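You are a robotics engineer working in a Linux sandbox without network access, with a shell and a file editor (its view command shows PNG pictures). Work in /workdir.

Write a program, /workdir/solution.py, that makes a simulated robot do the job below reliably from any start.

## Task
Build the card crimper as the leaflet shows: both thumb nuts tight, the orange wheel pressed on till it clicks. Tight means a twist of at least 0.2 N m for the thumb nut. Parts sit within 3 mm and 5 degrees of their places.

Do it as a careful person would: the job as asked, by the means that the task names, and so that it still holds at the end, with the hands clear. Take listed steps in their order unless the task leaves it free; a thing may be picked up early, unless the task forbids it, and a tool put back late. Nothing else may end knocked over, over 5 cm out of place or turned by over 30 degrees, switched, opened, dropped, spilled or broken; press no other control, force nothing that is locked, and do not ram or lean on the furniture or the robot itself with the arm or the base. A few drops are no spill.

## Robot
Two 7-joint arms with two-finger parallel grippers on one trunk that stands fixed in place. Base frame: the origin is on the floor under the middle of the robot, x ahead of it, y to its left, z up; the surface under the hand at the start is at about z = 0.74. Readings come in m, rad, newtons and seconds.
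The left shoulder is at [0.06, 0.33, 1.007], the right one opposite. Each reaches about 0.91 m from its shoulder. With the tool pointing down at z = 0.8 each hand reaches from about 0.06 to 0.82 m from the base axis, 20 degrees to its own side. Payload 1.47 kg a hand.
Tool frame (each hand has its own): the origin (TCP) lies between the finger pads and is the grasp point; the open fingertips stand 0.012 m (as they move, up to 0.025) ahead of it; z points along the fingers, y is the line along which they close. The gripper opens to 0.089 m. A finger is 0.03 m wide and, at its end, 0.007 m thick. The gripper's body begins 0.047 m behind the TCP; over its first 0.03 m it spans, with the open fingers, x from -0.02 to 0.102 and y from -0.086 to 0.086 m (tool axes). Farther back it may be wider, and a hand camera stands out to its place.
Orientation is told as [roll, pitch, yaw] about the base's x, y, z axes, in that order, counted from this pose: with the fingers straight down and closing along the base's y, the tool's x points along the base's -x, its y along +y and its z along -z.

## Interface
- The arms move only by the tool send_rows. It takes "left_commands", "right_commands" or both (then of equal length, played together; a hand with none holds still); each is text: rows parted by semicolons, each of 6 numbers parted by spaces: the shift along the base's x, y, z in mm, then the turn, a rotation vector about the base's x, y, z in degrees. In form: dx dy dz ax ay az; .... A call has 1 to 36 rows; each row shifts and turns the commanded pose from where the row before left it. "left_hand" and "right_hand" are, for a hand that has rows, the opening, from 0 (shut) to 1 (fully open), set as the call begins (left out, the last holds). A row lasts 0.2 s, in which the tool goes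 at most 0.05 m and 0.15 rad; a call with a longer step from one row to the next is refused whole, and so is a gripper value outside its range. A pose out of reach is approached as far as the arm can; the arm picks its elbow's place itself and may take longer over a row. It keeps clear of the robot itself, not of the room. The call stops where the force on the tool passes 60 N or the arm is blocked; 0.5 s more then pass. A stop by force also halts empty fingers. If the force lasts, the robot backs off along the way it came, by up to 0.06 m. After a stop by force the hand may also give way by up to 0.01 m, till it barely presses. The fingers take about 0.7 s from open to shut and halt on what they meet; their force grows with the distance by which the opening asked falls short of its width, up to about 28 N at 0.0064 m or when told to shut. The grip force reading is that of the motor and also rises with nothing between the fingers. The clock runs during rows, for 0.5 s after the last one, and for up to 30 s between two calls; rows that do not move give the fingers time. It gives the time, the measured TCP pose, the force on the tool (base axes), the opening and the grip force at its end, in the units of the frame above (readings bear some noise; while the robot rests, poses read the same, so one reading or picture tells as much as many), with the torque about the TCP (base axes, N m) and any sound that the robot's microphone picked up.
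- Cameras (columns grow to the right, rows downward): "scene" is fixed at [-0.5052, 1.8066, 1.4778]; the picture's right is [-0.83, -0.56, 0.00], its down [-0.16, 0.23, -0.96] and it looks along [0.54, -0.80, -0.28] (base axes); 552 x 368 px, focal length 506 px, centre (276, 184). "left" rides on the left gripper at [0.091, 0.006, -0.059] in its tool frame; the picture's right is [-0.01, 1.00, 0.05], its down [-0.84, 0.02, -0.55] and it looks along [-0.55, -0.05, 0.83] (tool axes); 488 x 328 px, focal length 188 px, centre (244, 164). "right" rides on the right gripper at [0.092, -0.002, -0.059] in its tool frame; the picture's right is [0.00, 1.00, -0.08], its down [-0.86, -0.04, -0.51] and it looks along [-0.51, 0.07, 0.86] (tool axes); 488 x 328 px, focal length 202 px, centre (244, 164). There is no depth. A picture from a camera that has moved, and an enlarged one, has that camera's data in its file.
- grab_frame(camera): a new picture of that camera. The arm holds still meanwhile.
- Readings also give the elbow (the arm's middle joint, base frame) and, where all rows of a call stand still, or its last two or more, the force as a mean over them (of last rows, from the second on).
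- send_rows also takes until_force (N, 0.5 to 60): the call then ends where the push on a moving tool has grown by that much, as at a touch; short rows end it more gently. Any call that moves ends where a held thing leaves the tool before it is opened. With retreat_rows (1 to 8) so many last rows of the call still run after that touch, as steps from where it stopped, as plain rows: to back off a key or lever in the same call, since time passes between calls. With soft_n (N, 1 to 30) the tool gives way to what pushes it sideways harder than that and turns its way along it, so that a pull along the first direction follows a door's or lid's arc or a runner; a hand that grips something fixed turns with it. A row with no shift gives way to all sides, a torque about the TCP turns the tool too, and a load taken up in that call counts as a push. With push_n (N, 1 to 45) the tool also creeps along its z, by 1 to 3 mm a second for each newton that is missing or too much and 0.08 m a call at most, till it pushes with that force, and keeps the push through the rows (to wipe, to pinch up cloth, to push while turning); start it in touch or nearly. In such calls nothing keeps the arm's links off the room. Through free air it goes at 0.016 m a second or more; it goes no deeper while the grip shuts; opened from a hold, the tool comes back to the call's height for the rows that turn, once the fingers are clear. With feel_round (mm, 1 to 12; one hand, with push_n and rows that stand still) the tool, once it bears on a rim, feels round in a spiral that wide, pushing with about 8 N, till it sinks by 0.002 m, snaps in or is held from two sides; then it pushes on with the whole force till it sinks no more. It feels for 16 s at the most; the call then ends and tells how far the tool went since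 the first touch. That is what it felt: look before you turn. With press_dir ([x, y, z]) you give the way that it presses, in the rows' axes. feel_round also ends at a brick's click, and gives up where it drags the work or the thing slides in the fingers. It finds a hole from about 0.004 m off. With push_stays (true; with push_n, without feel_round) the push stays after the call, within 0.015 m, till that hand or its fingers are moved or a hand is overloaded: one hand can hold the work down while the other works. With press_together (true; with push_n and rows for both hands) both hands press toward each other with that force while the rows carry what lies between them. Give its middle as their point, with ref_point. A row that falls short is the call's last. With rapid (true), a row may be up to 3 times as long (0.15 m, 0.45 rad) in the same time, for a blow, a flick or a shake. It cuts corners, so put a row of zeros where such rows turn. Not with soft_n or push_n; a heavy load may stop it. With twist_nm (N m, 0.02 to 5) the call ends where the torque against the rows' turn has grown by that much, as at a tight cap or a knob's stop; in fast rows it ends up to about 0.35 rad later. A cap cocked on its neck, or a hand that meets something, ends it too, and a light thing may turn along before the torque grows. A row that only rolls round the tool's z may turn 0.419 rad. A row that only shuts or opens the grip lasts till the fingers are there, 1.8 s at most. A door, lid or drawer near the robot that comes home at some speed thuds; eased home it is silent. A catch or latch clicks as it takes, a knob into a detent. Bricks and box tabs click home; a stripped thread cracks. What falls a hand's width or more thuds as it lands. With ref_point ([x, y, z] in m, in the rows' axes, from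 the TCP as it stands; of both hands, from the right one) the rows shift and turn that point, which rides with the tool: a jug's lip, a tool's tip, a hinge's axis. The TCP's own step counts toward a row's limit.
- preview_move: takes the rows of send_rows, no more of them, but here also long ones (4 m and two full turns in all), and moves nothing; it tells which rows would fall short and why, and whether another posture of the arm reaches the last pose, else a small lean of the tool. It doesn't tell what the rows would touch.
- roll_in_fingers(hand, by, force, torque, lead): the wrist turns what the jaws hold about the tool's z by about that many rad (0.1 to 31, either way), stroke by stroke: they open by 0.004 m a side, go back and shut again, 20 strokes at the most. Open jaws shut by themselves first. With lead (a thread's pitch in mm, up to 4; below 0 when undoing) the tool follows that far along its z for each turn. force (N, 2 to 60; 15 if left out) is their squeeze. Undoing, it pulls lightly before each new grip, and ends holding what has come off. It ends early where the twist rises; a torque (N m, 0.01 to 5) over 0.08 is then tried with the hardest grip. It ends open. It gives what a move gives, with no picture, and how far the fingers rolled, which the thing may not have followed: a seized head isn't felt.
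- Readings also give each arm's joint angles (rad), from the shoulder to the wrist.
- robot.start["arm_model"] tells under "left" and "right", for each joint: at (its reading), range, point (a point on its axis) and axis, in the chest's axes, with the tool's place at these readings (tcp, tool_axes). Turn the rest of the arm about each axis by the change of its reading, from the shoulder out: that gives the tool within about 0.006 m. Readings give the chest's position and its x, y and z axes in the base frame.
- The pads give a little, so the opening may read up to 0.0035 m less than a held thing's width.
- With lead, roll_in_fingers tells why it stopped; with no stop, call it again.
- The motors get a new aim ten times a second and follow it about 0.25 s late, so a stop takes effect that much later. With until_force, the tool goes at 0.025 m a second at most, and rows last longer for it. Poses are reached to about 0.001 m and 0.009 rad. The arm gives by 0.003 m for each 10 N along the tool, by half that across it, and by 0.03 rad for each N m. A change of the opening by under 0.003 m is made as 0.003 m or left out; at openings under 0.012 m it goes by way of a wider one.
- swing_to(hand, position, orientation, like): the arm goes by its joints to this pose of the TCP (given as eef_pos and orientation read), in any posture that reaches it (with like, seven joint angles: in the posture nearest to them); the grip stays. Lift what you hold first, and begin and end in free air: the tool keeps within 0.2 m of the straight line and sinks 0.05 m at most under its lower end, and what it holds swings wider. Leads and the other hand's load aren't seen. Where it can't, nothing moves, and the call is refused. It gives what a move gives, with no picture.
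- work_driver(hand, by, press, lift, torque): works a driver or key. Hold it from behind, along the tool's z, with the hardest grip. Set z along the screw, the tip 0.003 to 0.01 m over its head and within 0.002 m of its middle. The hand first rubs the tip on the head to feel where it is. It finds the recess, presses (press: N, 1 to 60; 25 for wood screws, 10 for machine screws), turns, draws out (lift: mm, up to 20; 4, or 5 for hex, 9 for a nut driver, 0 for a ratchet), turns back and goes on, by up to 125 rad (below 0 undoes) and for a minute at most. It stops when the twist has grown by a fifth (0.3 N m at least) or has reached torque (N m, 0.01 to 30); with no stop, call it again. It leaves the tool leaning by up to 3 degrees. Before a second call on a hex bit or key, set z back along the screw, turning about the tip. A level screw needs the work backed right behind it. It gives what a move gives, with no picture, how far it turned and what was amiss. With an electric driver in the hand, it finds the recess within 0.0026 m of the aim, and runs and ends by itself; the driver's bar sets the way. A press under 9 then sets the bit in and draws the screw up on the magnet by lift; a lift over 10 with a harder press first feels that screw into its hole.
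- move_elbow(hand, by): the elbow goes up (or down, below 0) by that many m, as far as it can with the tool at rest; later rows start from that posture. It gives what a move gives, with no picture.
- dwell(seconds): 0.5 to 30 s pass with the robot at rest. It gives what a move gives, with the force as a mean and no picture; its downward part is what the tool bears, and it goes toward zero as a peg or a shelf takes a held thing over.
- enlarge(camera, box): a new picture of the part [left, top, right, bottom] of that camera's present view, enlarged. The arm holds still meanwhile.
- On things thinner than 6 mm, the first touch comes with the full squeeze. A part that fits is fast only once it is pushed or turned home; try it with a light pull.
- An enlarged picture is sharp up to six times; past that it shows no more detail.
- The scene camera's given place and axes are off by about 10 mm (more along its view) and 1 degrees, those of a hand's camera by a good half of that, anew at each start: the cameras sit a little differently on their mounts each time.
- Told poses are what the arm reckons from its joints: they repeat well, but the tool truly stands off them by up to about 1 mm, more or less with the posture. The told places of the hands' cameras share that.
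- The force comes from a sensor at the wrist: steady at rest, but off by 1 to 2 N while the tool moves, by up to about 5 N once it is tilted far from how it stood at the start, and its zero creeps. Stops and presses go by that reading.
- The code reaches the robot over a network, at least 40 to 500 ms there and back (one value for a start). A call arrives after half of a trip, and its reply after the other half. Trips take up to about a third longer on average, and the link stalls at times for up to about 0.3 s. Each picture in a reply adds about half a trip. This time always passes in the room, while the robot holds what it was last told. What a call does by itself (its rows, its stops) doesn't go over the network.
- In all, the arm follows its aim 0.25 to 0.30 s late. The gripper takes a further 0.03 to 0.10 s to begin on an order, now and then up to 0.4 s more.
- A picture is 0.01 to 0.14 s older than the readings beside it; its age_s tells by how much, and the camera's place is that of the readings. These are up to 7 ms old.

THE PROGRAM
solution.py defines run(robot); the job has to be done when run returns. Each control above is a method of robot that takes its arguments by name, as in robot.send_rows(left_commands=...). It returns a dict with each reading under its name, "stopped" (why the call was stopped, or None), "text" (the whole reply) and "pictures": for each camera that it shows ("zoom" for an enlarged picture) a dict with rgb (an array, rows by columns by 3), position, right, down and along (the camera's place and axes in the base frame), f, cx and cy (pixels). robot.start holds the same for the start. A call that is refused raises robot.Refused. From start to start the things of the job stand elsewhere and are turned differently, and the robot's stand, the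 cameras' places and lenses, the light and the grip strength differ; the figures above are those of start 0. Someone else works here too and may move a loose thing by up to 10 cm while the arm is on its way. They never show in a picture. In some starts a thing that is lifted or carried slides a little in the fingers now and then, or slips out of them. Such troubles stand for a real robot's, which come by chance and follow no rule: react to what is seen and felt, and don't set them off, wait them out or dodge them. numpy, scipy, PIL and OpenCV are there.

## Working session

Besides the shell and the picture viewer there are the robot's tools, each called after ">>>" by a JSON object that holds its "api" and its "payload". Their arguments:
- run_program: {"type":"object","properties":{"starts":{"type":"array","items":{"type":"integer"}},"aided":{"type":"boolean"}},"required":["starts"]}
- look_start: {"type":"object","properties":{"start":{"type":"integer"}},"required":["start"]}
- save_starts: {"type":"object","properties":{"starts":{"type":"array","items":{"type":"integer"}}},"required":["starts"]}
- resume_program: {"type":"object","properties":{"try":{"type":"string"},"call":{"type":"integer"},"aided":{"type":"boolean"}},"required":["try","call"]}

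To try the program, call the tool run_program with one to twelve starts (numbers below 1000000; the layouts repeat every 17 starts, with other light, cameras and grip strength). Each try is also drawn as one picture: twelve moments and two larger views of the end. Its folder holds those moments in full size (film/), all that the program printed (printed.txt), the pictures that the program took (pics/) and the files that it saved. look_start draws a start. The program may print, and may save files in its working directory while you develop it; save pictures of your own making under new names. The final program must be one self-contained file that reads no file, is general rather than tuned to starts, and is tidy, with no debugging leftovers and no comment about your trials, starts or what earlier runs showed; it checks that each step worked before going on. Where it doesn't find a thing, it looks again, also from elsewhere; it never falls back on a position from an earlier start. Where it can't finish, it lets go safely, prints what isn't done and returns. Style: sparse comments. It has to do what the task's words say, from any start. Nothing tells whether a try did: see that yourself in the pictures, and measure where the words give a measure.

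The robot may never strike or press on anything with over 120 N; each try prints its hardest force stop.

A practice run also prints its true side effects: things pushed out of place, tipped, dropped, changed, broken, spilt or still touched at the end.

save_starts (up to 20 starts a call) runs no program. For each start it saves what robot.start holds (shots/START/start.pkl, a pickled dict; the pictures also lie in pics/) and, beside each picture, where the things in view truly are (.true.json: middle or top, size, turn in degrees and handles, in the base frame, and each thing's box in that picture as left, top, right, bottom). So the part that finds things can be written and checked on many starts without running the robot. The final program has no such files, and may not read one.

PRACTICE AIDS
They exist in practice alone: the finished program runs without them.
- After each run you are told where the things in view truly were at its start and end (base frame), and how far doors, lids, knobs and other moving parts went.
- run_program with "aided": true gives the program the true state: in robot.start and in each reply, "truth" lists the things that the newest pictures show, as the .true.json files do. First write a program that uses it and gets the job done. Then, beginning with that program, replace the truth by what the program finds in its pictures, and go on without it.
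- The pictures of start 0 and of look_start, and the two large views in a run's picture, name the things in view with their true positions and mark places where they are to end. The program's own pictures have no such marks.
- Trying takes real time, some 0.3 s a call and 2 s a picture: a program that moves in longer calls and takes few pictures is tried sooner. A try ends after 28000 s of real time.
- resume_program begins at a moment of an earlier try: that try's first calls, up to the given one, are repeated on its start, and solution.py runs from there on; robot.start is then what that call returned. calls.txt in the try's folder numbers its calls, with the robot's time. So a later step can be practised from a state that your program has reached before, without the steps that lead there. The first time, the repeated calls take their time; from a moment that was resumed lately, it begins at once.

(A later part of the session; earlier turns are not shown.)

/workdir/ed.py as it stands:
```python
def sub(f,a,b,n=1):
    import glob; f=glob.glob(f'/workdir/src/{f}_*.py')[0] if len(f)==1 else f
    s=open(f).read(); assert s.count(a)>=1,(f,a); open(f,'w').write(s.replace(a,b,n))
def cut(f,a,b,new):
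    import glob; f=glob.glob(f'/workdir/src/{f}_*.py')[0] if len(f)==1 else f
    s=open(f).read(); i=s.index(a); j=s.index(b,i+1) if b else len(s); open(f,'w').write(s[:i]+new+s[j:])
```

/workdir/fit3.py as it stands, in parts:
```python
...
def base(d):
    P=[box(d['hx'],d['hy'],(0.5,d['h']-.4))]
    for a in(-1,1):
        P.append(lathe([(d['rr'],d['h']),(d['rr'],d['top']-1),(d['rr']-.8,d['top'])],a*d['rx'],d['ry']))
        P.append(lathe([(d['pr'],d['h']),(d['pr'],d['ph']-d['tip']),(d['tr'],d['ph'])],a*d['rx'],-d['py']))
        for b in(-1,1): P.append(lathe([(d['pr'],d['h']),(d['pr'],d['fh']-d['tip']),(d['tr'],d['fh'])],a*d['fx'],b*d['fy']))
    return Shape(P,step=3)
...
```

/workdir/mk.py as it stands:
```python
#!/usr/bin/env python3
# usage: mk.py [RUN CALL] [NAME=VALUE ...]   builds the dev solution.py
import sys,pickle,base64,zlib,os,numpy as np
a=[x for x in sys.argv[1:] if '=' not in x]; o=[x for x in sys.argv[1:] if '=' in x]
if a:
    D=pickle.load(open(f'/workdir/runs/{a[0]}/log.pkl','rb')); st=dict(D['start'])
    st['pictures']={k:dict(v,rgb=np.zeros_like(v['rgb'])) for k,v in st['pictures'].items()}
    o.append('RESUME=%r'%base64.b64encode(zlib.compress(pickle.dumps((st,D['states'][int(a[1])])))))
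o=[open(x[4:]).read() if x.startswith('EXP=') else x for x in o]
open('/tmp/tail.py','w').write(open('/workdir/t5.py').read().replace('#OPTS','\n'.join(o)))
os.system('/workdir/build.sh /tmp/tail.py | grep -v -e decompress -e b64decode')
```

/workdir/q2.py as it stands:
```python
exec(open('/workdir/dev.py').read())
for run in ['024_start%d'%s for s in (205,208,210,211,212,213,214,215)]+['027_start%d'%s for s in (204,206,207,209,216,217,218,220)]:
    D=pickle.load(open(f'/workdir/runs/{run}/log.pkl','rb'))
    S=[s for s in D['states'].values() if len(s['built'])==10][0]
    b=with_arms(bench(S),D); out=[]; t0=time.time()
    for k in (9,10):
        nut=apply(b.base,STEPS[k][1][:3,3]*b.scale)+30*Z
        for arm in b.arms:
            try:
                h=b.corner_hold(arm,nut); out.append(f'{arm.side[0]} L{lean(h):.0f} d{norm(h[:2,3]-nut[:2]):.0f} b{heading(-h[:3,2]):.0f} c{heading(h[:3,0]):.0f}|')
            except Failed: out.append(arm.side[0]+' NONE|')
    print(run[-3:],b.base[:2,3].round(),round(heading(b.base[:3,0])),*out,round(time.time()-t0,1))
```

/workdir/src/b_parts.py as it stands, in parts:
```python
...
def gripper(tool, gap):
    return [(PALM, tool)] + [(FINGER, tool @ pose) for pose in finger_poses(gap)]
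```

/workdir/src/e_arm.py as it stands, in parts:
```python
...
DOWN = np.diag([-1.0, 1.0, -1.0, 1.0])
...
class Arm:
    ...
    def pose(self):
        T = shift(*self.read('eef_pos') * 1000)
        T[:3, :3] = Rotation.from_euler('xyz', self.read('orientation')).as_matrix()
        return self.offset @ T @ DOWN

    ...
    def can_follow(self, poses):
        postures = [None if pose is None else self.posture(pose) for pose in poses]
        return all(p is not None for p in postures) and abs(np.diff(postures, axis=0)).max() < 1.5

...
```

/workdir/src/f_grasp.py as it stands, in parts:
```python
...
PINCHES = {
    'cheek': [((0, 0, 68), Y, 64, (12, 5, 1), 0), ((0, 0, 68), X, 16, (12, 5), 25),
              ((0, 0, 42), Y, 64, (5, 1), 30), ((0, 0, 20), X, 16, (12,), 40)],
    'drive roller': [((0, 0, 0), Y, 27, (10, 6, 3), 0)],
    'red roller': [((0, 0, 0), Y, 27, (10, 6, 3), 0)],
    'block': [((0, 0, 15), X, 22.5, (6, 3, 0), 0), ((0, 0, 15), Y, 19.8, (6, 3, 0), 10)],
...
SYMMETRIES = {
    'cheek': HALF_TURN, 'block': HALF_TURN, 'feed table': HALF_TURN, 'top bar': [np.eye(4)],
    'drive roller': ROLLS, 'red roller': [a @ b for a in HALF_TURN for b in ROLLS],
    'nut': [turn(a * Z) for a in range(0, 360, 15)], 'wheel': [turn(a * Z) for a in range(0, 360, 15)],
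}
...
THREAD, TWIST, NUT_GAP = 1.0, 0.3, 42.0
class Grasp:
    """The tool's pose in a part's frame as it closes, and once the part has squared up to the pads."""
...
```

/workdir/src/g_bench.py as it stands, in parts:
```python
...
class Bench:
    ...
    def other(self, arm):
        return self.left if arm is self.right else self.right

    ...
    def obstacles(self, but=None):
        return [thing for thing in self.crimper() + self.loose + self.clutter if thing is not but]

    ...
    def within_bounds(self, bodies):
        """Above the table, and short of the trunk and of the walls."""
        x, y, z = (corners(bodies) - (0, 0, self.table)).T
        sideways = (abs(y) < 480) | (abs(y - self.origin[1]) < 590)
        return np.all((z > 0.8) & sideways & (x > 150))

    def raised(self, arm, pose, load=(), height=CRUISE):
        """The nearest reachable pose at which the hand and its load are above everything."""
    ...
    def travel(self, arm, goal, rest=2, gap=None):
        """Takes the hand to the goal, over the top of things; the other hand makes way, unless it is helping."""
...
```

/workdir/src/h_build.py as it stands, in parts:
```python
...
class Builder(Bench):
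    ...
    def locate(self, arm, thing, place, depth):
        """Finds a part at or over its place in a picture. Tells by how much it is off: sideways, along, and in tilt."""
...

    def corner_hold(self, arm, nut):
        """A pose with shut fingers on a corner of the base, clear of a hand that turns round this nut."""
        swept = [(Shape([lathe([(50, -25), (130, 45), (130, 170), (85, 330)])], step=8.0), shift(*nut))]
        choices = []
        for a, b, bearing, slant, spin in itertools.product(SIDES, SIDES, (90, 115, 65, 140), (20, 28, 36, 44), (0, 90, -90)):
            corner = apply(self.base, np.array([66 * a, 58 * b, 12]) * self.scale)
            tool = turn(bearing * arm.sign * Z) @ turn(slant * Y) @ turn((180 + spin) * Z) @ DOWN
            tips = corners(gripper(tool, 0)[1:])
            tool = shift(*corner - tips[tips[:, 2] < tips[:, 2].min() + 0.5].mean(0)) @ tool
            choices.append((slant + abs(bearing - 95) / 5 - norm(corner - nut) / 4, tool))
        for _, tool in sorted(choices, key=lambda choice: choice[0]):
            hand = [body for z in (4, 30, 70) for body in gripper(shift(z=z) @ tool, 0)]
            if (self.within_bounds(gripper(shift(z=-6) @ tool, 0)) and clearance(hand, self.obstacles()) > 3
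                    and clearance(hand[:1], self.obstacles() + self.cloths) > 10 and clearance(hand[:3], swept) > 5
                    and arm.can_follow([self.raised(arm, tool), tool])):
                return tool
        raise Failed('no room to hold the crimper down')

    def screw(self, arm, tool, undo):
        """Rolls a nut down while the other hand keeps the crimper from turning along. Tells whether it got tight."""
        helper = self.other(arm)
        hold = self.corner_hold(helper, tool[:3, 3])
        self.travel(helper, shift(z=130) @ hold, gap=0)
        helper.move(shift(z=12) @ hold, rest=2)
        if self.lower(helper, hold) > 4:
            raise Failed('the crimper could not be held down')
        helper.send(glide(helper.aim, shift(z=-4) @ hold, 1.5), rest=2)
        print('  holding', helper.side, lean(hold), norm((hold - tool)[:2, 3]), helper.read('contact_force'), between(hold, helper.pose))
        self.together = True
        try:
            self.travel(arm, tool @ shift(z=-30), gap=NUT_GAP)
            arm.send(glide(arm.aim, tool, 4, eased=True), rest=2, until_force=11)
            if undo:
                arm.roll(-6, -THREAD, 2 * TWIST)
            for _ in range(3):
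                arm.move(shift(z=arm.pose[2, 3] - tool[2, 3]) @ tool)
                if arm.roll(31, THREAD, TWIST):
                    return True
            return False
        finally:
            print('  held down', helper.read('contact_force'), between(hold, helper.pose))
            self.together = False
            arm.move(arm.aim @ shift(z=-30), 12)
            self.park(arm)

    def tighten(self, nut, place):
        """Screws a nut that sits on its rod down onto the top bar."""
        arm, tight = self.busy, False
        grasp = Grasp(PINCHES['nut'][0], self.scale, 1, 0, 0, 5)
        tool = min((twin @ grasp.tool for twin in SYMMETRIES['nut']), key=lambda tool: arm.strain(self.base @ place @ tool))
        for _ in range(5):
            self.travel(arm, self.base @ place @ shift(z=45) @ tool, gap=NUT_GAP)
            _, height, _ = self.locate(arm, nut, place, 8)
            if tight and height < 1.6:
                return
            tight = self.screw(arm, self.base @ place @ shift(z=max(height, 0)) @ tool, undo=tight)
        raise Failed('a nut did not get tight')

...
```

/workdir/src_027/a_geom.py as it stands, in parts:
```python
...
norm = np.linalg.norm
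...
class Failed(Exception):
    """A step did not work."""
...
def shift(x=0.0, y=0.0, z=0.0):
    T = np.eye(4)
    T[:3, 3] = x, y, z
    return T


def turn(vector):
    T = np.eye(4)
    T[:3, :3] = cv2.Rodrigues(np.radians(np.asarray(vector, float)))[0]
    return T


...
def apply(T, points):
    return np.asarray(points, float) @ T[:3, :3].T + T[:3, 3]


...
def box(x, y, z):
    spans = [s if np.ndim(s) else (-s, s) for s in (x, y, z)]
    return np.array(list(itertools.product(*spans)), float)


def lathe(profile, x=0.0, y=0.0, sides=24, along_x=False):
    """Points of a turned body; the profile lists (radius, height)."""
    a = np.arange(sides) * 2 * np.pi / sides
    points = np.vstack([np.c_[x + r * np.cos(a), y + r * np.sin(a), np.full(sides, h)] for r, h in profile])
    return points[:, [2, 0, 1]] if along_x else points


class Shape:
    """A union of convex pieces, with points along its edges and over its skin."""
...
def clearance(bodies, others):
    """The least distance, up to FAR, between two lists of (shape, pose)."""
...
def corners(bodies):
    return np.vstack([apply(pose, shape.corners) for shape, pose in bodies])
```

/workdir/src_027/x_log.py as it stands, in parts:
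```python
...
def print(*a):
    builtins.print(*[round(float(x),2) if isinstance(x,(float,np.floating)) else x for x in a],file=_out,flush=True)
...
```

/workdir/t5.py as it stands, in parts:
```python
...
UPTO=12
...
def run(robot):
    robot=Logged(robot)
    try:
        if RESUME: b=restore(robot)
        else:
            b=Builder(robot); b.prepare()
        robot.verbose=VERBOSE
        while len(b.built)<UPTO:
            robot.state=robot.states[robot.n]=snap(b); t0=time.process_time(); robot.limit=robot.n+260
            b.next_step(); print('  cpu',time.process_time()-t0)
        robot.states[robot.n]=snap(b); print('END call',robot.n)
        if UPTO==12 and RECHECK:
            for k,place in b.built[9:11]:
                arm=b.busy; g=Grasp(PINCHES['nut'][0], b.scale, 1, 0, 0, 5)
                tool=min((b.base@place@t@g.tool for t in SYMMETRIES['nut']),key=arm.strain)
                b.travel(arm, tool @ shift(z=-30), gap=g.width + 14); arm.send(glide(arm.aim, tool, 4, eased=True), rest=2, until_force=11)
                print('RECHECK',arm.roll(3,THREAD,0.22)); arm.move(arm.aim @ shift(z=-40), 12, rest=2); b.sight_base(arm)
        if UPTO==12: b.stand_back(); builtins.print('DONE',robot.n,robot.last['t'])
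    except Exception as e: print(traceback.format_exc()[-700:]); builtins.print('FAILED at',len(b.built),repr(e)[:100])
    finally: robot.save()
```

```bash
cd /workdir && cat > e3.py <<'E'
from ed import *
cut('h',"    def corner_hold(self, arm, nut):","        self.travel(helper, shift(z=130)",'''    def corner_hold(self, nut):
        """A hand and its pose with shut fingers on a corner of the base, clear of the other one as it turns this nut."""
        swept = [(Shape([lathe([(50, -25), (125, 45), (125, 100), (85, 330)])], step=8.0), shift(*nut + 24 * Z))]
        choices = []
        for arm, bearing, slant, spin in itertools.product(self.arms, (90, 115, 65, 140), (20, 28, 36, 44), (0, 45, -45, 90, -90)):
            tool = turn(bearing * arm.sign * Z) @ turn(slant * Y) @ turn((180 + spin) * Z) @ DOWN
            tips = corners(gripper(tool, 0)[1:])
            lowest = tips[tips[:, 2] < tips[:, 2].min() + 0.5].mean(0)
            for corner in apply(self.base, box(69, 64, [12]) * self.scale):
                cost = slant + abs(bearing - 95) / 5 - norm(corner - nut) / 4 + 15 * (arm is self.busy)
                choices.append((cost, arm, shift(*corner - lowest) @ tool))
        for _, arm, tool in sorted(choices, key=lambda choice: choice[0]):
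            hand = [body for z in (4, 30, 70) for body in gripper(shift(z=z) @ tool, 0)]
            if (self.within_bounds(gripper(shift(z=-6) @ tool, 0)) and clearance(hand[:3], swept) > 5
                    and clearance(hand, self.obstacles()) > 3 and clearance(hand[:1], self.obstacles() + self.cloths) > 10
                    and arm.can_follow([self.raised(arm, tool), tool])):
                return arm, tool
        raise Failed('no room to hold the crimper down')

    def nut_grip(self, arm, pose):
        grasp = Grasp(PINCHES['nut'][0], self.scale, 1, 0, 0, 5)
        return min((pose @ twin @ grasp.tool for twin in SYMMETRIES['nut']), key=arm.strain)

    def screw(self, pose, undo=False):
        """Rolls a nut down while the other hand keeps the crimper from turning along. Tells whether it got tight."""
        helper, hold = self.corner_hold(pose[:3, 3])
        arm = self.other(helper)
        tool = self.nut_grip(arm, pose)
''')
cut('h',"        arm, tight = self.busy, False","        raise Failed('a nut did not",'''        tight = False
        for _ in range(5):
            self.travel(self.busy, self.nut_grip(self.busy, self.base @ place @ shift(z=45)), gap=NUT_GAP)
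            _, height, _ = self.locate(self.busy, nut, place, 8)
            if tight and height < 1.6:
                return
            tight = self.screw(self.base @ place @ shift(z=max(height, 0)), undo=tight)
''')
sub('q2.py','''        for arm in b.arms:
            try:
                h=b.corner_hold(arm,nut);''','''        for _ in [0]:
            try:
                arm,h=b.corner_hold(nut-24*Z);''')
cut('t5.py',"                arm=b.busy; g=Grasp","        if UPTO==12: b.stand","""                globals()['TWIST']=0.22; robot.limit+=40; print('RECHECK',b.screw(b.base@place))
""")
E
python3 e3.py; ./mk.py RECHECK=True; export OMP_NUM_THREADS=1 OPENBLAS_NUM_THREADS=1; python3 q2.py
```

```text
205 [467.  -1.] -19 r L20 d154 b-90 c-90| l L28 d140 b90 c41| 0.3
208 [399. -31.] -113 r L28 d137 b-90 c-41| l L20 d153 b90 c137| 0.4
210 [388. -27.] -69 r L28 d142 b-90 c-139| l L36 d127 b90 c90| 0.6
211 [424. -59.] -114 r L28 d148 b-115 c-25| l L28 d147 b65 c155| 0.4
212 [464. -85.] -163 l L28 d155 b90 c41| l L28 d149 b90 c90| 0.2
213 [ 432. -121.] -116 r L28 d146 b-115 c-25| l L28 d146 b65 c-25| 0.4
214 [433.   1.] -119 r L36 d123 b-90 c-90| l L28 d145 b90 c-0| 0.5
215 [389.  17.] 50 l L20 d162 b65 c-25| r L20 d156 b-90 c-43| 0.2
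204 [454. 119.] 116 l L20 d151 b90 c43| r L20 d159 b-65 c25| 0.2
206 [380. -57.] -56 r L20 d155 b-90 c-137| l L28 d139 b90 c41| 0.4
207 [406. -81.] -21 r L28 d152 b-90 c-90| r L28 d152 b-115 c-115| 0.3
209 [420.  -3.] 112 l L20 d150 b90 c43| r L20 d159 b-65 c25| 0.2
216 [385.  56.] -119 r L36 d129 b-90 c-90| l L28 d145 b90 c139| 0.6
217 [411. -27.] -66 r L20 d154 b-90 c-137| l L28 d137 b90 c41| 0.4
218 [394.  25.] -174 l L28 d143 b90 c41| l L28 d142 b90 c139| 0.1
220 [394.  16.] -14 r L28 d145 b-90 c-90| r L28 d151 b-90 c-41| 0.2
```

>>> {"api": "run_program", "payload": {"starts": [218,219,221,222,223,224,225,226,227,228,229,230]}}

```text
start 218: the program ran to its end; ended at 1477 s after 601 calls; force stops 0; side effects: none; picture: runs/028_start218/film.png
truly, at the start (base frame, m): crimper base middle [0.592, -0.013, 0.8], turned -137.0 degrees; slotted cheek middle [0.715, 0.331, 0.793], turned 63.0 degrees; bearing block middle [0.541, -0.183, 0.765], turned -21.0 degrees; feed table middle [0.749, 0.097, 0.764], turned -64.0 degrees; slotted cheek middle [0.699, 0.244, 0.793], turned -146.0 degrees; bearing block middle [0.638, -0.147, 0.755], turned -171.0 degrees; feed table middle [0.643, 0.305, 0.772], turned -106.0 degrees; long drive roller middle [0.721, -0.281, 0.772], turned -3.0 degrees; red roller middle [0.662, -0.27, 0.772], turned 177.0 degrees; top bar middle [0.563, 0.303, 0.768], turned -108.0 degrees; thumb nut middle [0.72, -0.146, 0.753], turned -84.0 degrees; thumb nut middle [0.56, -0.299, 0.762], turned 46.0 degrees; hand wheel middle [0.585, -0.352, 0.765], turned -133.0 degrees; roller board middle [0.644, -0.269, 0.76], turned -93.0 degrees; peg board middle [0.637, 0.279, 0.755], turned -108.0 degrees
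truly, at the end (base frame, m): crimper base middle [0.398, -0.011, 0.8], turned -81.0 degrees; slotted cheek middle [0.406, -0.061, 0.795], turned -82.0 degrees; bearing block middle [0.391, 0.04, 0.823], turned -81.0 degrees; feed table middle [0.447, -0.003, 0.775], turned -82.0 degrees; slotted cheek middle [0.391, 0.04, 0.795], turned -81.0 degrees; bearing block middle [0.406, -0.061, 0.823], turned 98.0 degrees; feed table middle [0.35, -0.018, 0.775], turned 98.0 degrees; long drive roller middle [0.399, -0.018, 0.782], turned -171.0 degrees; red roller middle [0.399, -0.01, 0.806], turned -172.0 degrees; top bar middle [0.408, -0.009, 0.838], turned -81.0 degrees; thumb nut middle [0.426, -0.058, 0.85], turned 116.0 degrees; thumb nut middle [0.411, 0.043, 0.85], turned -92.0 degrees; hand wheel middle [0.409, -0.082, 0.782], turned 9.0 degrees; green tea towel middle [0.617, -0.513, 0.765], its own corners [[0.504, -0.554, 0.756], [0.581, -0.471, 0.746], [0.692, -0.489, 0.746], [0.673, -0.646, 0.747]], 31% lying open; peg board middle [0.637, 0.279, 0.755], turned -108.0 degrees; roller board middle [0.644, -0.269, 0.76], turned -93.0 degrees
DONE 601 1477.2

start 219: the program ran to its end; ended at 1508 s after 532 calls; force stops 0; side effects: none; picture: runs/028_start219/film.png
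truly, at the start (base frame, m): crimper base middle [0.62, -0.026, 0.798], turned 176.0 degrees; slotted cheek middle [0.739, 0.316, 0.79], turned -137.0 degrees; bearing block middle [0.581, -0.195, 0.758], turned 132.0 degrees; feed table middle [0.674, 0.099, 0.762], turned 155.0 degrees; slotted cheek middle [0.731, 0.209, 0.79], turned 82.0 degrees; bearing block middle [0.752, -0.186, 0.758], turned -57.0 degrees; feed table middle [0.672, 0.298, 0.767], turned -96.0 degrees; long drive roller middle [0.751, -0.301, 0.767], turned -1.0 degrees; red roller middle [0.682, -0.292, 0.767], turned 179.0 degrees; top bar middle [0.591, 0.257, 0.762], turned 84.0 degrees; thumb nut middle [0.541, -0.185, 0.754], turned 38.0 degrees; thumb nut middle [0.695, -0.19, 0.754], turned 96.0 degrees; hand wheel middle [0.565, -0.364, 0.759], turned 75.0 degrees; peg board middle [0.67, 0.241, 0.747], turned -94.0 degrees; roller board middle [0.662, -0.291, 0.752], turned -91.0 degrees
truly, at the end (base frame, m): crimper base middle [0.431, -0.009, 0.798], turned -83.0 degrees; slotted cheek middle [0.437, -0.067, 0.793], turned -83.0 degrees; bearing block middle [0.424, 0.05, 0.824], turned 97.0 degrees; feed table middle [0.487, -0.003, 0.77], turned -83.0 degrees; slotted cheek middle [0.425, 0.05, 0.793], turned -83.0 degrees; bearing block middle [0.437, -0.067, 0.824], turned 97.0 degrees; feed table middle [0.375, -0.015, 0.77], turned -83.0 degrees; long drive roller middle [0.432, -0.016, 0.778], turned 6.0 degrees; red roller middle [0.431, -0.008, 0.806], turned -174.0 degrees; top bar middle [0.443, -0.007, 0.842], turned -83.0 degrees; thumb nut middle [0.447, 0.052, 0.855], turned -18.0 degrees; thumb nut middle [0.461, -0.064, 0.855], turned 46.0 degrees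; hand wheel middle [0.44, -0.091, 0.778], turned -174.0 degrees; green tea towel middle [0.618, -0.554, 0.756], its own corners [[0.504, -0.595, 0.747], [0.582, -0.513, 0.737], [0.692, -0.531, 0.737], [0.674, -0.688, 0.737]], 31% lying open
DONE 532 1507.8

start 221: the program ran to its end; ended at 1092 s after 547 calls; force stops 0; side effects: crimp table0 is still touched; picture: runs/028_start221/film.png
truly, at the start (base frame, m): crimper base middle [0.645, 0.112, 0.802], turned 105.0 degrees; slotted cheek middle [0.677, 0.424, 0.794], turned -118.0 degrees; bearing block middle [0.727, -0.254, 0.762], turned 95.0 degrees; feed table middle [0.673, 0.227, 0.763], turned -167.0 degrees; slotted cheek middle [0.692, 0.341, 0.794], turned 52.0 degrees; bearing block middle [0.595, -0.071, 0.762], turned 3.0 degrees; feed table middle [0.599, 0.379, 0.771], turned 100.0 degrees; long drive roller middle [0.755, -0.161, 0.771], turned 10.0 degrees; red roller middle [0.687, -0.165, 0.771], turned -170.0 degrees; top bar middle [0.536, 0.337, 0.766], turned 128.0 degrees; thumb nut middle [0.566, -0.112, 0.759], turned 96.0 degrees; thumb nut middle [0.579, -0.265, 0.759], turned 4.0 degrees; hand wheel middle [0.603, -0.199, 0.763], turned 60.0 degrees; peg board middle [0.612, 0.354, 0.751], turned -84.0 degrees; roller board middle [0.667, -0.168, 0.756], turned -80.0 degrees
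truly, at the end (base frame, m): crimper base middle [0.456, 0.113, 0.802], turned 115.0 degrees; slotted cheek middle [0.481, 0.061, 0.797], turned 115.0 degrees; bearing block middle [0.433, 0.166, 0.828], turned 115.0 degrees; feed table middle [0.401, -0.143, 0.771], turned -24.0 degrees; slotted cheek middle [0.433, 0.166, 0.797], turned -65.0 degrees; bearing block middle [0.481, 0.061, 0.828], turned -65.0 degrees; feed table middle [0.507, 0.136, 0.774], turned 114.0 degrees; long drive roller middle [0.453, 0.121, 0.782], turned -155.0 degrees; red roller middle [0.457, 0.113, 0.809], turned -155.0 degrees; top bar middle [0.536, 0.337, 0.766], turned 128.0 degrees; thumb nut middle [0.565, -0.112, 0.759], turned 96.0 degrees; thumb nut middle [0.578, -0.265, 0.759], turned 4.0 degrees; hand wheel middle [0.602, -0.199, 0.763], turned 60.0 degrees; roller board middle [0.666, -0.169, 0.756], turned -80.0 degrees; green tea towel middle [0.666, -0.406, 0.76], its own corners [[0.559, -0.46, 0.751], [0.626, -0.369, 0.741], [0.738, -0.374, 0.741], [0.737, -0.532, 0.741]], 31% lying open; peg board middle [0.612, 0.354, 0.751], turned -84.0 degrees
FAILED at 7 Failed('the feed table could not be fitted')

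start 222: the program ran to its end; ended at 1334 s after 563 calls; force stops 0; side effects: none; picture: runs/028_start222/film.png
truly, at the start (base frame, m): crimper base middle [0.658, 0.017, 0.803], turned -1.0 degrees; slotted cheek middle [0.733, 0.338, 0.794], turned 19.0 degrees; bearing block middle [0.611, -0.163, 0.753], turned 158.0 degrees; feed table middle [0.692, 0.163, 0.772], turned 39.0 degrees; slotted cheek middle [0.75, 0.266, 0.794], turned 103.0 degrees; bearing block middle [0.73, -0.382, 0.763], turned 128.0 degrees; feed table middle [0.635, 0.32, 0.772], turned 107.0 degrees; long drive roller middle [0.815, -0.252, 0.771], turned 18.0 degrees; red roller middle [0.748, -0.265, 0.771], turned -162.0 degrees; top bar middle [0.593, 0.224, 0.767], turned 151.0 degrees; thumb nut middle [0.86, -0.147, 0.75], turned -23.0 degrees; thumb nut middle [0.682, -0.23, 0.759], turned 151.0 degrees; hand wheel middle [0.659, -0.348, 0.763], turned 63.0 degrees; peg board middle [0.676, 0.259, 0.752], turned -77.0 degrees
truly, at the end (base frame, m): crimper base middle [0.467, -0.001, 0.803], turned -77.0 degrees; slotted cheek middle [0.454, 0.055, 0.798], turned -77.0 degrees; bearing block middle [0.455, 0.055, 0.829], turned 103.0 degrees; feed table middle [0.522, 0.012, 0.775], turned -77.0 degrees; slotted cheek middle [0.48, -0.058, 0.798], turned 103.0 degrees; bearing block middle [0.481, -0.058, 0.829], turned 103.0 degrees; feed table middle [0.413, -0.014, 0.775], turned 103.0 degrees; long drive roller middle [0.469, -0.009, 0.783], turned -167.0 degrees; red roller middle [0.468, -0.001, 0.81], turned -167.0 degrees; top bar middle [0.478, 0.001, 0.846], turned -77.0 degrees; thumb nut middle [0.503, -0.052, 0.859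], turned -140.0 degrees; thumb nut middle [0.476, 0.06, 0.859], turned 5.0 degrees; hand wheel middle [0.486, -0.081, 0.783], turned -167.0 degrees
DONE 563 1334.2

start 223: the program ran to its end; ended at 869 s after 409 calls; force stops 0; side effects: none; picture: runs/028_start223/film.png
truly, at the start (base frame, m): crimper base middle [0.563, -0.048, 0.805], turned -48.0 degrees; slotted cheek middle [0.694, 0.263, 0.796], turned 148.0 degrees; bearing block middle [0.518, -0.318, 0.764], turned 71.0 degrees; feed table middle [0.63, 0.135, 0.773], turned 137.0 degrees; slotted cheek middle [0.68, 0.177, 0.796], turned 77.0 degrees; bearing block middle [0.57, -0.22, 0.764], turned 114.0 degrees; feed table middle [0.578, 0.235, 0.773], turned 83.0 degrees; long drive roller middle [0.68, -0.306, 0.773], turned 14.0 degrees; red roller middle [0.61, -0.315, 0.773], turned -166.0 degrees; top bar middle [0.511, 0.225, 0.768], turned 80.0 degrees; thumb nut middle [0.656, -0.187, 0.76], turned -91.0 degrees; thumb nut middle [0.496, -0.269, 0.76], turned -57.0 degrees; hand wheel middle [0.558, -0.421, 0.765], turned -71.0 degrees; roller board middle [0.59, -0.32, 0.758], turned -76.0 degrees; peg board middle [0.609, 0.205, 0.753], turned -103.0 degrees
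truly, at the end (base frame, m): crimper base middle [0.386, -0.057, 0.805], turned -55.0 degrees; slotted cheek middle [0.419, -0.106, 0.799], turned 125.0 degrees; bearing block middle [0.353, -0.009, 0.831], turned 125.0 degrees; feed table middle [0.432, -0.025, 0.776], turned 125.0 degrees; slotted cheek middle [0.353, -0.009, 0.799], turned 125.0 degrees; bearing block middle [0.419, -0.106, 0.831], turned 124.0 degrees; feed table middle [0.34, -0.09, 0.776], turned 125.0 degrees; long drive roller middle [0.39, -0.065, 0.784], turned 34.0 degrees; red roller middle [0.386, -0.057, 0.812], turned 34.0 degrees; top bar middle [0.456, 0.043, 0.746], turned -53.0 degrees; thumb nut middle [0.655, -0.188, 0.76], turned -91.0 degrees; thumb nut middle [0.495, -0.269, 0.76], turned -57.0 degrees; hand wheel middle [0.558, -0.421, 0.765], turned -71.0 degrees; peg board middle [0.609, 0.205, 0.753], turned -103.0 degrees; green tea towel middle [0.554, -0.567, 0.762], its own corners [[0.44, -0.607, 0.753], [0.518, -0.525, 0.742], [0.629, -0.545, 0.742], [0.608, -0.702, 0.743]], 31% lying open; roller board middle [0.59, -0.32, 0.758], turned -76.0 degrees
FAILED at 8 Failed('the top bar could not be fitted')

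start 224: the program ran to its end; ended at 1358 s after 554 calls; force stops 0; side effects: crimp table1 is still touched; picture: runs/028_start224/film.png
truly, at the start (base frame, m): crimper base middle [0.599, -0.08, 0.798], turned -21.0 degrees; slotted cheek middle [0.682, 0.23, 0.79], turned 115.0 degrees; bearing block middle [0.511, -0.303, 0.759], turned -159.0 degrees; feed table middle [0.689, 0.071, 0.764], turned 99.0 degrees; slotted cheek middle [0.673, 0.169, 0.79], turned 144.0 degrees; bearing block middle [0.736, -0.437, 0.75], turned 102.0 degrees; feed table middle [0.587, 0.209, 0.767], turned -88.0 degrees; long drive roller middle [0.724, -0.298, 0.767], turned 26.0 degrees; red roller middle [0.661, -0.32, 0.767], turned -154.0 degrees; top bar middle [0.509, 0.222, 0.763], turned 75.0 degrees; thumb nut middle [0.593, -0.343, 0.756], turned 86.0 degrees; thumb nut middle [0.634, -0.223, 0.756], turned -91.0 degrees; hand wheel middle [0.634, -0.422, 0.76], turned -119.0 degrees; roller board middle [0.644, -0.328, 0.754], turned -64.0 degrees; peg board middle [0.599, 0.187, 0.748], turned -103.0 degrees; green tea towel middle [0.634, -0.599, 0.758], its own corners [[0.523, -0.646, 0.749], [0.596, -0.559, 0.739], [0.707, -0.572, 0.739], [0.697, -0.729, 0.739]], 31% lying open
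truly, at the end (base frame, m): crimper base middle [0.402, -0.081, 0.798], turned -77.0 degrees; slotted cheek middle [0.416, -0.135, 0.793], turned 104.0 degrees; feed table middle [0.455, -0.068, 0.771], turned 103.0 degrees; slotted cheek middle [0.39, -0.026, 0.793], turned 103.0 degrees; bearing block middle [0.416, -0.135, 0.822], turned 104.0 degrees; feed table middle [0.35, -0.094, 0.77], turned -77.0 degrees; long drive roller middle [0.404, -0.087, 0.778], turned 14.0 degrees; red roller middle [0.403, -0.08, 0.804], turned -166.0 degrees; top bar middle [0.413, -0.079, 0.839], turned -77.0 degrees; thumb nut middle [0.411, -0.021, 0.852], turned -116.0 degrees; thumb nut middle [0.437, -0.13, 0.852], turned 78.0 degrees; hand wheel middle [0.421, -0.157, 0.778], turned 14.0 degrees; peg board middle [0.599, 0.187, 0.748], turned -103.0 degrees; roller board middle [0.644, -0.328, 0.754], turned -64.0 degrees; green tea towel middle [0.634, -0.599, 0.758], its own corners [[0.523, -0.646, 0.749], [0.596, -0.559, 0.739], [0.707, -0.572, 0.739], [0.697, -0.729, 0.739]], 31% lying open
FAILED at 12 Failed('the crimper could not be held down')

start 225: the program did not end by itself; ended at 166 s after 99 calls; force stops 0; side effects: none; picture: runs/028_start225/film.png
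truly, at the start (base frame, m): crimper base middle [0.591, -0.012, 0.798], turned -96.0 degrees; slotted cheek middle [0.761, 0.319, 0.79], turned -95.0 degrees; bearing block middle [0.738, -0.184, 0.757], turned 87.0 degrees; feed table middle [0.68, 0.172, 0.766], turned 151.0 degrees; slotted cheek middle [0.757, 0.237, 0.79], turned -131.0 degrees; bearing block middle [0.667, -0.196, 0.757], turned -25.0 degrees; feed table middle [0.815, 0.36, 0.761], turned 174.0 degrees; long drive roller middle [0.784, -0.292, 0.766], turned 0.0 degrees; red roller middle [0.715, -0.283, 0.766], turned 180.0 degrees; top bar middle [0.581, 0.256, 0.762], turned -126.0 degrees; thumb nut middle [0.579, -0.177, 0.754], turned -62.0 degrees; thumb nut middle [0.639, -0.303, 0.754], turned -80.0 degrees; hand wheel middle [0.654, -0.374, 0.758], turned 17.0 degrees; roller board middle [0.695, -0.283, 0.752], turned -90.0 degrees; green tea towel middle [0.64, -0.528, 0.755], its own corners [[0.527, -0.571, 0.747], [0.603, -0.487, 0.736], [0.714, -0.503, 0.736], [0.698, -0.66, 0.737]], 31% lying open; crimper leaflet middle [0.944, -0.052, 0.868], turned -91.0 degrees
truly, at the end (base frame, m): crimper base middle [0.396, -0.03, 0.798], turned -112.0 degrees; slotted cheek middle [0.761, 0.319, 0.79], turned -95.0 degrees; bearing block middle [0.738, -0.184, 0.757], turned 87.0 degrees; feed table middle [0.68, 0.172, 0.766], turned 151.0 degrees; slotted cheek middle [0.757, 0.237, 0.79], turned -131.0 degrees; bearing block middle [0.667, -0.196, 0.757], turned -25.0 degrees; feed table middle [0.815, 0.36, 0.761], turned 174.0 degrees; long drive roller middle [0.784, -0.292, 0.766], turned 0.0 degrees; red roller middle [0.715, -0.283, 0.766], turned 180.0 degrees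; top bar middle [0.581, 0.256, 0.762], turned -126.0 degrees; thumb nut middle [0.579, -0.177, 0.754], turned -62.0 degrees; thumb nut middle [0.639, -0.303, 0.754], turned -80.0 degrees; hand wheel middle [0.654, -0.374, 0.758], turned 17.0 degrees; roller board middle [0.695, -0.283, 0.752], turned -90.0 degrees; green tea towel middle [0.64, -0.528, 0.755], its own corners [[0.527, -0.571, 0.747], [0.603, -0.487, 0.736], [0.714, -0.503, 0.736], [0.698, -0.66, 0.737]], 31% lying open

start 226: the program ran to its end; ended at 1743 s after 668 calls; force stops 1, the hardest at 63 N; side effects: the hand isn't clear of crimp table1; picture: runs/028_start226/film.png
truly, at the start (base frame, m): crimper base middle [0.615, -0.014, 0.793], turned 100.0 degrees; slotted cheek middle [0.765, 0.295, 0.785], turned -21.0 degrees; bearing block middle [0.634, -0.188, 0.753], turned -8.0 degrees; feed table middle [0.81, 0.154, 0.762], turned -121.0 degrees; slotted cheek middle [0.763, 0.224, 0.785], turned 86.0 degrees; bearing block middle [0.686, -0.187, 0.753], turned 116.0 degrees; feed table middle [0.677, 0.301, 0.762], turned 87.0 degrees; long drive roller middle [0.762, -0.292, 0.762], turned -1.0 degrees; red roller middle [0.694, -0.282, 0.762], turned 179.0 degrees; top bar middle [0.605, 0.257, 0.758], turned -65.0 degrees; thumb nut middle [0.667, -0.373, 0.75], turned 162.0 degrees; thumb nut middle [0.613, -0.147, 0.74], turned 56.0 degrees; hand wheel middle [0.593, -0.364, 0.754], turned 179.0 degrees; peg board middle [0.702, 0.248, 0.743], turned -91.0 degrees; roller board middle [0.674, -0.281, 0.748], turned -91.0 degrees
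truly, at the end (base frame, m): crimper base middle [0.424, 0.0, 0.793], turned -82.0 degrees; slotted cheek middle [0.432, -0.058, 0.788], turned 98.0 degrees; bearing block middle [0.416, 0.057, 0.819], turned 98.0 degrees; feed table middle [0.48, 0.007, 0.765], turned -82.0 degrees; slotted cheek middle [0.416, 0.057, 0.788], turned -82.0 degrees; bearing block middle [0.432, -0.058, 0.819], turned -82.0 degrees; feed table middle [0.369, -0.008, 0.765], turned 98.0 degrees; long drive roller middle [0.425, -0.008, 0.773], turned 8.0 degrees; red roller middle [0.424, 0.0, 0.8], turned 8.0 degrees; top bar middle [0.435, 0.002, 0.836], turned -82.0 degrees; thumb nut middle [0.455, -0.054, 0.849], turned -78.0 degrees; thumb nut middle [0.439, 0.06, 0.849], turned 82.0 degrees; hand wheel middle [0.436, -0.081, 0.773], turned -172.0 degrees; peg board middle [0.702, 0.248, 0.743], turned -91.0 degrees; green tea towel middle [0.605, -0.518, 0.752], its own corners [[0.489, -0.551, 0.743], [0.573, -0.474, 0.732], [0.682, -0.5, 0.732], [0.651, -0.656, 0.733]], 31% lying open
FAILED at 12 Failed('the left arm did not arrive: stopped in row 8 (left hand): the force on the tool passed its

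start 227: the program ran to its end; ended at 1027 s after 466 calls; force stops 1, the hardest at 60 N; side effects: crimp table0 is still touched; picture: runs/028_start227/film.png
truly, at the start (base frame, m): crimper base middle [0.52, -0.042, 0.788], turned -87.0 degrees; slotted cheek middle [0.629, 0.319, 0.781], turned 129.0 degrees; bearing block middle [0.549, -0.183, 0.743], turned 20.0 degrees; feed table middle [0.633, 0.127, 0.755], turned 145.0 degrees; slotted cheek middle [0.631, 0.241, 0.781], turned -165.0 degrees; bearing block middle [0.501, -0.352, 0.743], turned 89.0 degrees; feed table middle [0.566, 0.284, 0.76], turned 105.0 degrees; long drive roller middle [0.727, -0.284, 0.759], turned 15.0 degrees; red roller middle [0.664, -0.293, 0.759], turned -165.0 degrees; top bar middle [0.472, 0.237, 0.755], turned 120.0 degrees; thumb nut middle [0.578, -0.231, 0.748], turned 105.0 degrees; thumb nut middle [0.526, -0.234, 0.748], turned -49.0 degrees; hand wheel middle [0.603, -0.371, 0.752], turned 19.0 degrees; peg board middle [0.566, 0.256, 0.741], turned -85.0 degrees
truly, at the end (base frame, m): crimper base middle [0.388, -0.028, 0.788], turned -69.0 degrees; slotted cheek middle [0.369, 0.022, 0.784], turned 111.0 degrees; bearing block middle [0.407, -0.077, 0.814], turned 110.0 degrees; feed table middle [0.436, -0.01, 0.762], turned 111.0 degrees; slotted cheek middle [0.407, -0.077, 0.784], turned 110.0 degrees; feed table middle [0.34, -0.046, 0.763], turned 112.0 degrees; long drive roller middle [0.391, -0.035, 0.77], turned 21.0 degrees; red roller middle [0.389, -0.028, 0.795], turned 22.0 degrees; top bar middle [0.398, -0.024, 0.829], turned -69.0 degrees; thumb nut middle [0.427, -0.07, 0.846], turned 125.0 degrees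; thumb nut middle [0.389, 0.03, 0.84], turned 145.0 degrees; hand wheel middle [0.603, -0.371, 0.752], turned 19.0 degrees; peg board middle [0.566, 0.256, 0.741], turned -85.0 degrees; green tea towel middle [0.606, -0.548, 0.751], its own corners [[0.497, -0.599, 0.742], [0.567, -0.51, 0.732], [0.678, -0.518, 0.732], [0.673, -0.676, 0.733]], 31% lying open; roller board middle [0.646, -0.298, 0.746], turned -75.0 degrees
FAILED at 10 Failed('the crimper could not be held down')

start 228: the program ran to its end; ended at 1290 s after 531 calls; force stops 1, the hardest at 62 N; side effects: crimp table1 is still touched; picture: runs/028_start228/film.png
truly, at the start (base frame, m): crimper base middle [0.618, -0.045, 0.8], turned -100.0 degrees; slotted cheek middle [0.744, 0.281, 0.792], turned 179.0 degrees; bearing block middle [0.731, -0.225, 0.763], turned -46.0 degrees; feed table middle [0.674, 0.078, 0.763], turned 1.0 degrees; slotted cheek middle [0.751, 0.214, 0.792], turned -37.0 degrees; bearing block middle [0.527, -0.374, 0.753], turned -107.0 degrees; feed table middle [0.649, 0.28, 0.771], turned -78.0 degrees; long drive roller middle [0.747, -0.329, 0.771], turned 8.0 degrees; red roller middle [0.685, -0.33, 0.771], turned -172.0 degrees; top bar middle [0.602, 0.207, 0.767], turned 114.0 degrees; thumb nut middle [0.543, -0.229, 0.752], turned -85.0 degrees; thumb nut middle [0.68, -0.449, 0.752], turned 99.0 degrees; hand wheel middle [0.636, -0.406, 0.764], turned -137.0 degrees
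truly, at the end (base frame, m): crimper base middle [0.424, -0.053, 0.8], turned -81.0 degrees; slotted cheek middle [0.416, -0.001, 0.795], turned -80.0 degrees; bearing block middle [0.416, -0.002, 0.823], turned -80.0 degrees; feed table middle [0.474, -0.045, 0.774], turned -81.0 degrees; slotted cheek middle [0.433, -0.105, 0.795], turned -81.0 degrees; bearing block middle [0.433, -0.105, 0.823], turned 99.0 degrees; feed table middle [0.375, -0.062, 0.774], turned -80.0 degrees; long drive roller middle [0.426, -0.061, 0.782], turned 9.0 degrees; red roller middle [0.424, -0.053, 0.806], turned 9.0 degrees; top bar middle [0.435, -0.051, 0.839], turned -81.0 degrees; thumb nut middle [0.436, 0.002, 0.85], turned 28.0 degrees; thumb nut middle [0.453, -0.101, 0.85], turned 137.0 degrees; hand wheel middle [0.437, -0.127, 0.782], turned 10.0 degrees; peg board middle [0.687, 0.212, 0.754], turned -76.0 degrees
FAILED at 12 Failed('the left arm did not arrive: stopped in row 8 (left hand): the force on the tool passed its

start 229: the program ran to its end; ended at 1632 s after 598 calls; force stops 0; side effects: none; picture: runs/028_start229/film.png
truly, at the start (base frame, m): crimper base middle [0.691, -0.097, 0.795], turned -178.0 degrees; slotted cheek middle [0.722, 0.279, 0.787], turned -152.0 degrees; bearing block middle [0.686, -0.233, 0.746], turned 153.0 degrees; feed table middle [0.614, 0.145, 0.766], turned -142.0 degrees; slotted cheek middle [0.711, 0.199, 0.787], turned 118.0 degrees; bearing block middle [0.745, -0.472, 0.749], turned -12.0 degrees; feed table middle [0.609, 0.261, 0.766], turned -110.0 degrees; long drive roller middle [0.829, -0.321, 0.765], turned 20.0 degrees; red roller middle [0.765, -0.336, 0.765], turned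 -160.0 degrees; top bar middle [0.537, 0.239, 0.761], turned 71.0 degrees; thumb nut middle [0.634, -0.285, 0.754], turned -75.0 degrees; thumb nut middle [0.648, -0.355, 0.754], turned -125.0 degrees; hand wheel middle [0.704, -0.421, 0.758], turned -106.0 degrees; peg board middle [0.643, 0.219, 0.747], turned -98.0 degrees
truly, at the end (base frame, m): crimper base middle [0.464, -0.078, 0.795], turned -82.0 degrees; slotted cheek middle [0.472, -0.132, 0.79], turned -82.0 degrees; bearing block middle [0.456, -0.023, 0.82], turned -81.0 degrees; feed table middle [0.517, -0.07, 0.769], turned -82.0 degrees; slotted cheek middle [0.456, -0.023, 0.79], turned -81.0 degrees; bearing block middle [0.472, -0.133, 0.82], turned 98.0 degrees; feed table middle [0.412, -0.086, 0.769], turned -81.0 degrees; long drive roller middle [0.465, -0.086, 0.776], turned -172.0 degrees; red roller middle [0.464, -0.078, 0.802], turned 8.0 degrees; top bar middle [0.476, -0.075, 0.836], turned -82.0 degrees; thumb nut middle [0.478, -0.02, 0.849], turned 53.0 degrees; hand wheel middle [0.475, -0.156, 0.776], turned -172.0 degrees; peg board middle [0.643, 0.219, 0.747], turned -98.0 degrees
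DONE 598 1631.9

start 230: the program ran to its end; ended at 1296 s after 542 calls; force stops 0; side effects: none; picture: runs/028_start230/film.png
truly, at the start (base frame, m): crimper base middle [0.624, -0.108, 0.787], turned -101.0 degrees; slotted cheek middle [0.661, 0.226, 0.779], turned -117.0 degrees; bearing block middle [0.614, -0.393, 0.751], turned -86.0 degrees; feed table middle [0.656, 0.059, 0.755], turned 72.0 degrees; slotted cheek middle [0.664, 0.15, 0.779], turned 150.0 degrees; bearing block middle [0.787, -0.284, 0.742], turned 98.0 degrees; feed table middle [0.605, 0.173, 0.759], turned 113.0 degrees; long drive roller middle [0.732, -0.375, 0.758], turned 9.0 degrees; red roller middle [0.67, -0.377, 0.758], turned -171.0 degrees; top bar middle [0.517, 0.163, 0.755], turned 83.0 degrees; thumb nut middle [0.544, -0.251, 0.739], turned 167.0 degrees; thumb nut middle [0.583, -0.479, 0.748], turned 178.0 degrees; hand wheel middle [0.69, -0.236, 0.743], turned -38.0 degrees; peg board middle [0.605, 0.159, 0.741], turned -81.0 degrees; roller board middle [0.652, -0.38, 0.746], turned -81.0 degrees
truly, at the end (base frame, m): crimper base middle [0.436, -0.124, 0.787], turned -84.0 degrees; slotted cheek middle [0.43, -0.072, 0.782], turned 96.0 degrees; bearing block middle [0.441, -0.176, 0.81], turned -83.0 degrees; feed table middle [0.486, -0.119, 0.761], turned 96.0 degrees; slotted cheek middle [0.442, -0.176, 0.782], turned 97.0 degrees; bearing block middle [0.43, -0.072, 0.81], turned 96.0 degrees; feed table middle [0.386, -0.13, 0.761], turned 96.0 degrees; long drive roller middle [0.437, -0.131, 0.769], turned 6.0 degrees; red roller middle [0.435, -0.124, 0.793], turned 6.0 degrees; top bar middle [0.446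, -0.123, 0.825], turned -83.0 degrees; thumb nut middle [0.45, -0.071, 0.837], turned -9.0 degrees; thumb nut middle [0.462, -0.174, 0.837], turned 29.0 degrees; hand wheel middle [0.444, -0.197, 0.769], turned 6.0 degrees; peg board middle [0.605, 0.159, 0.741], turned -81.0 degrees; roller board middle [0.652, -0.38, 0.746], turned -81.0 degrees
DONE 542 1295.7
```

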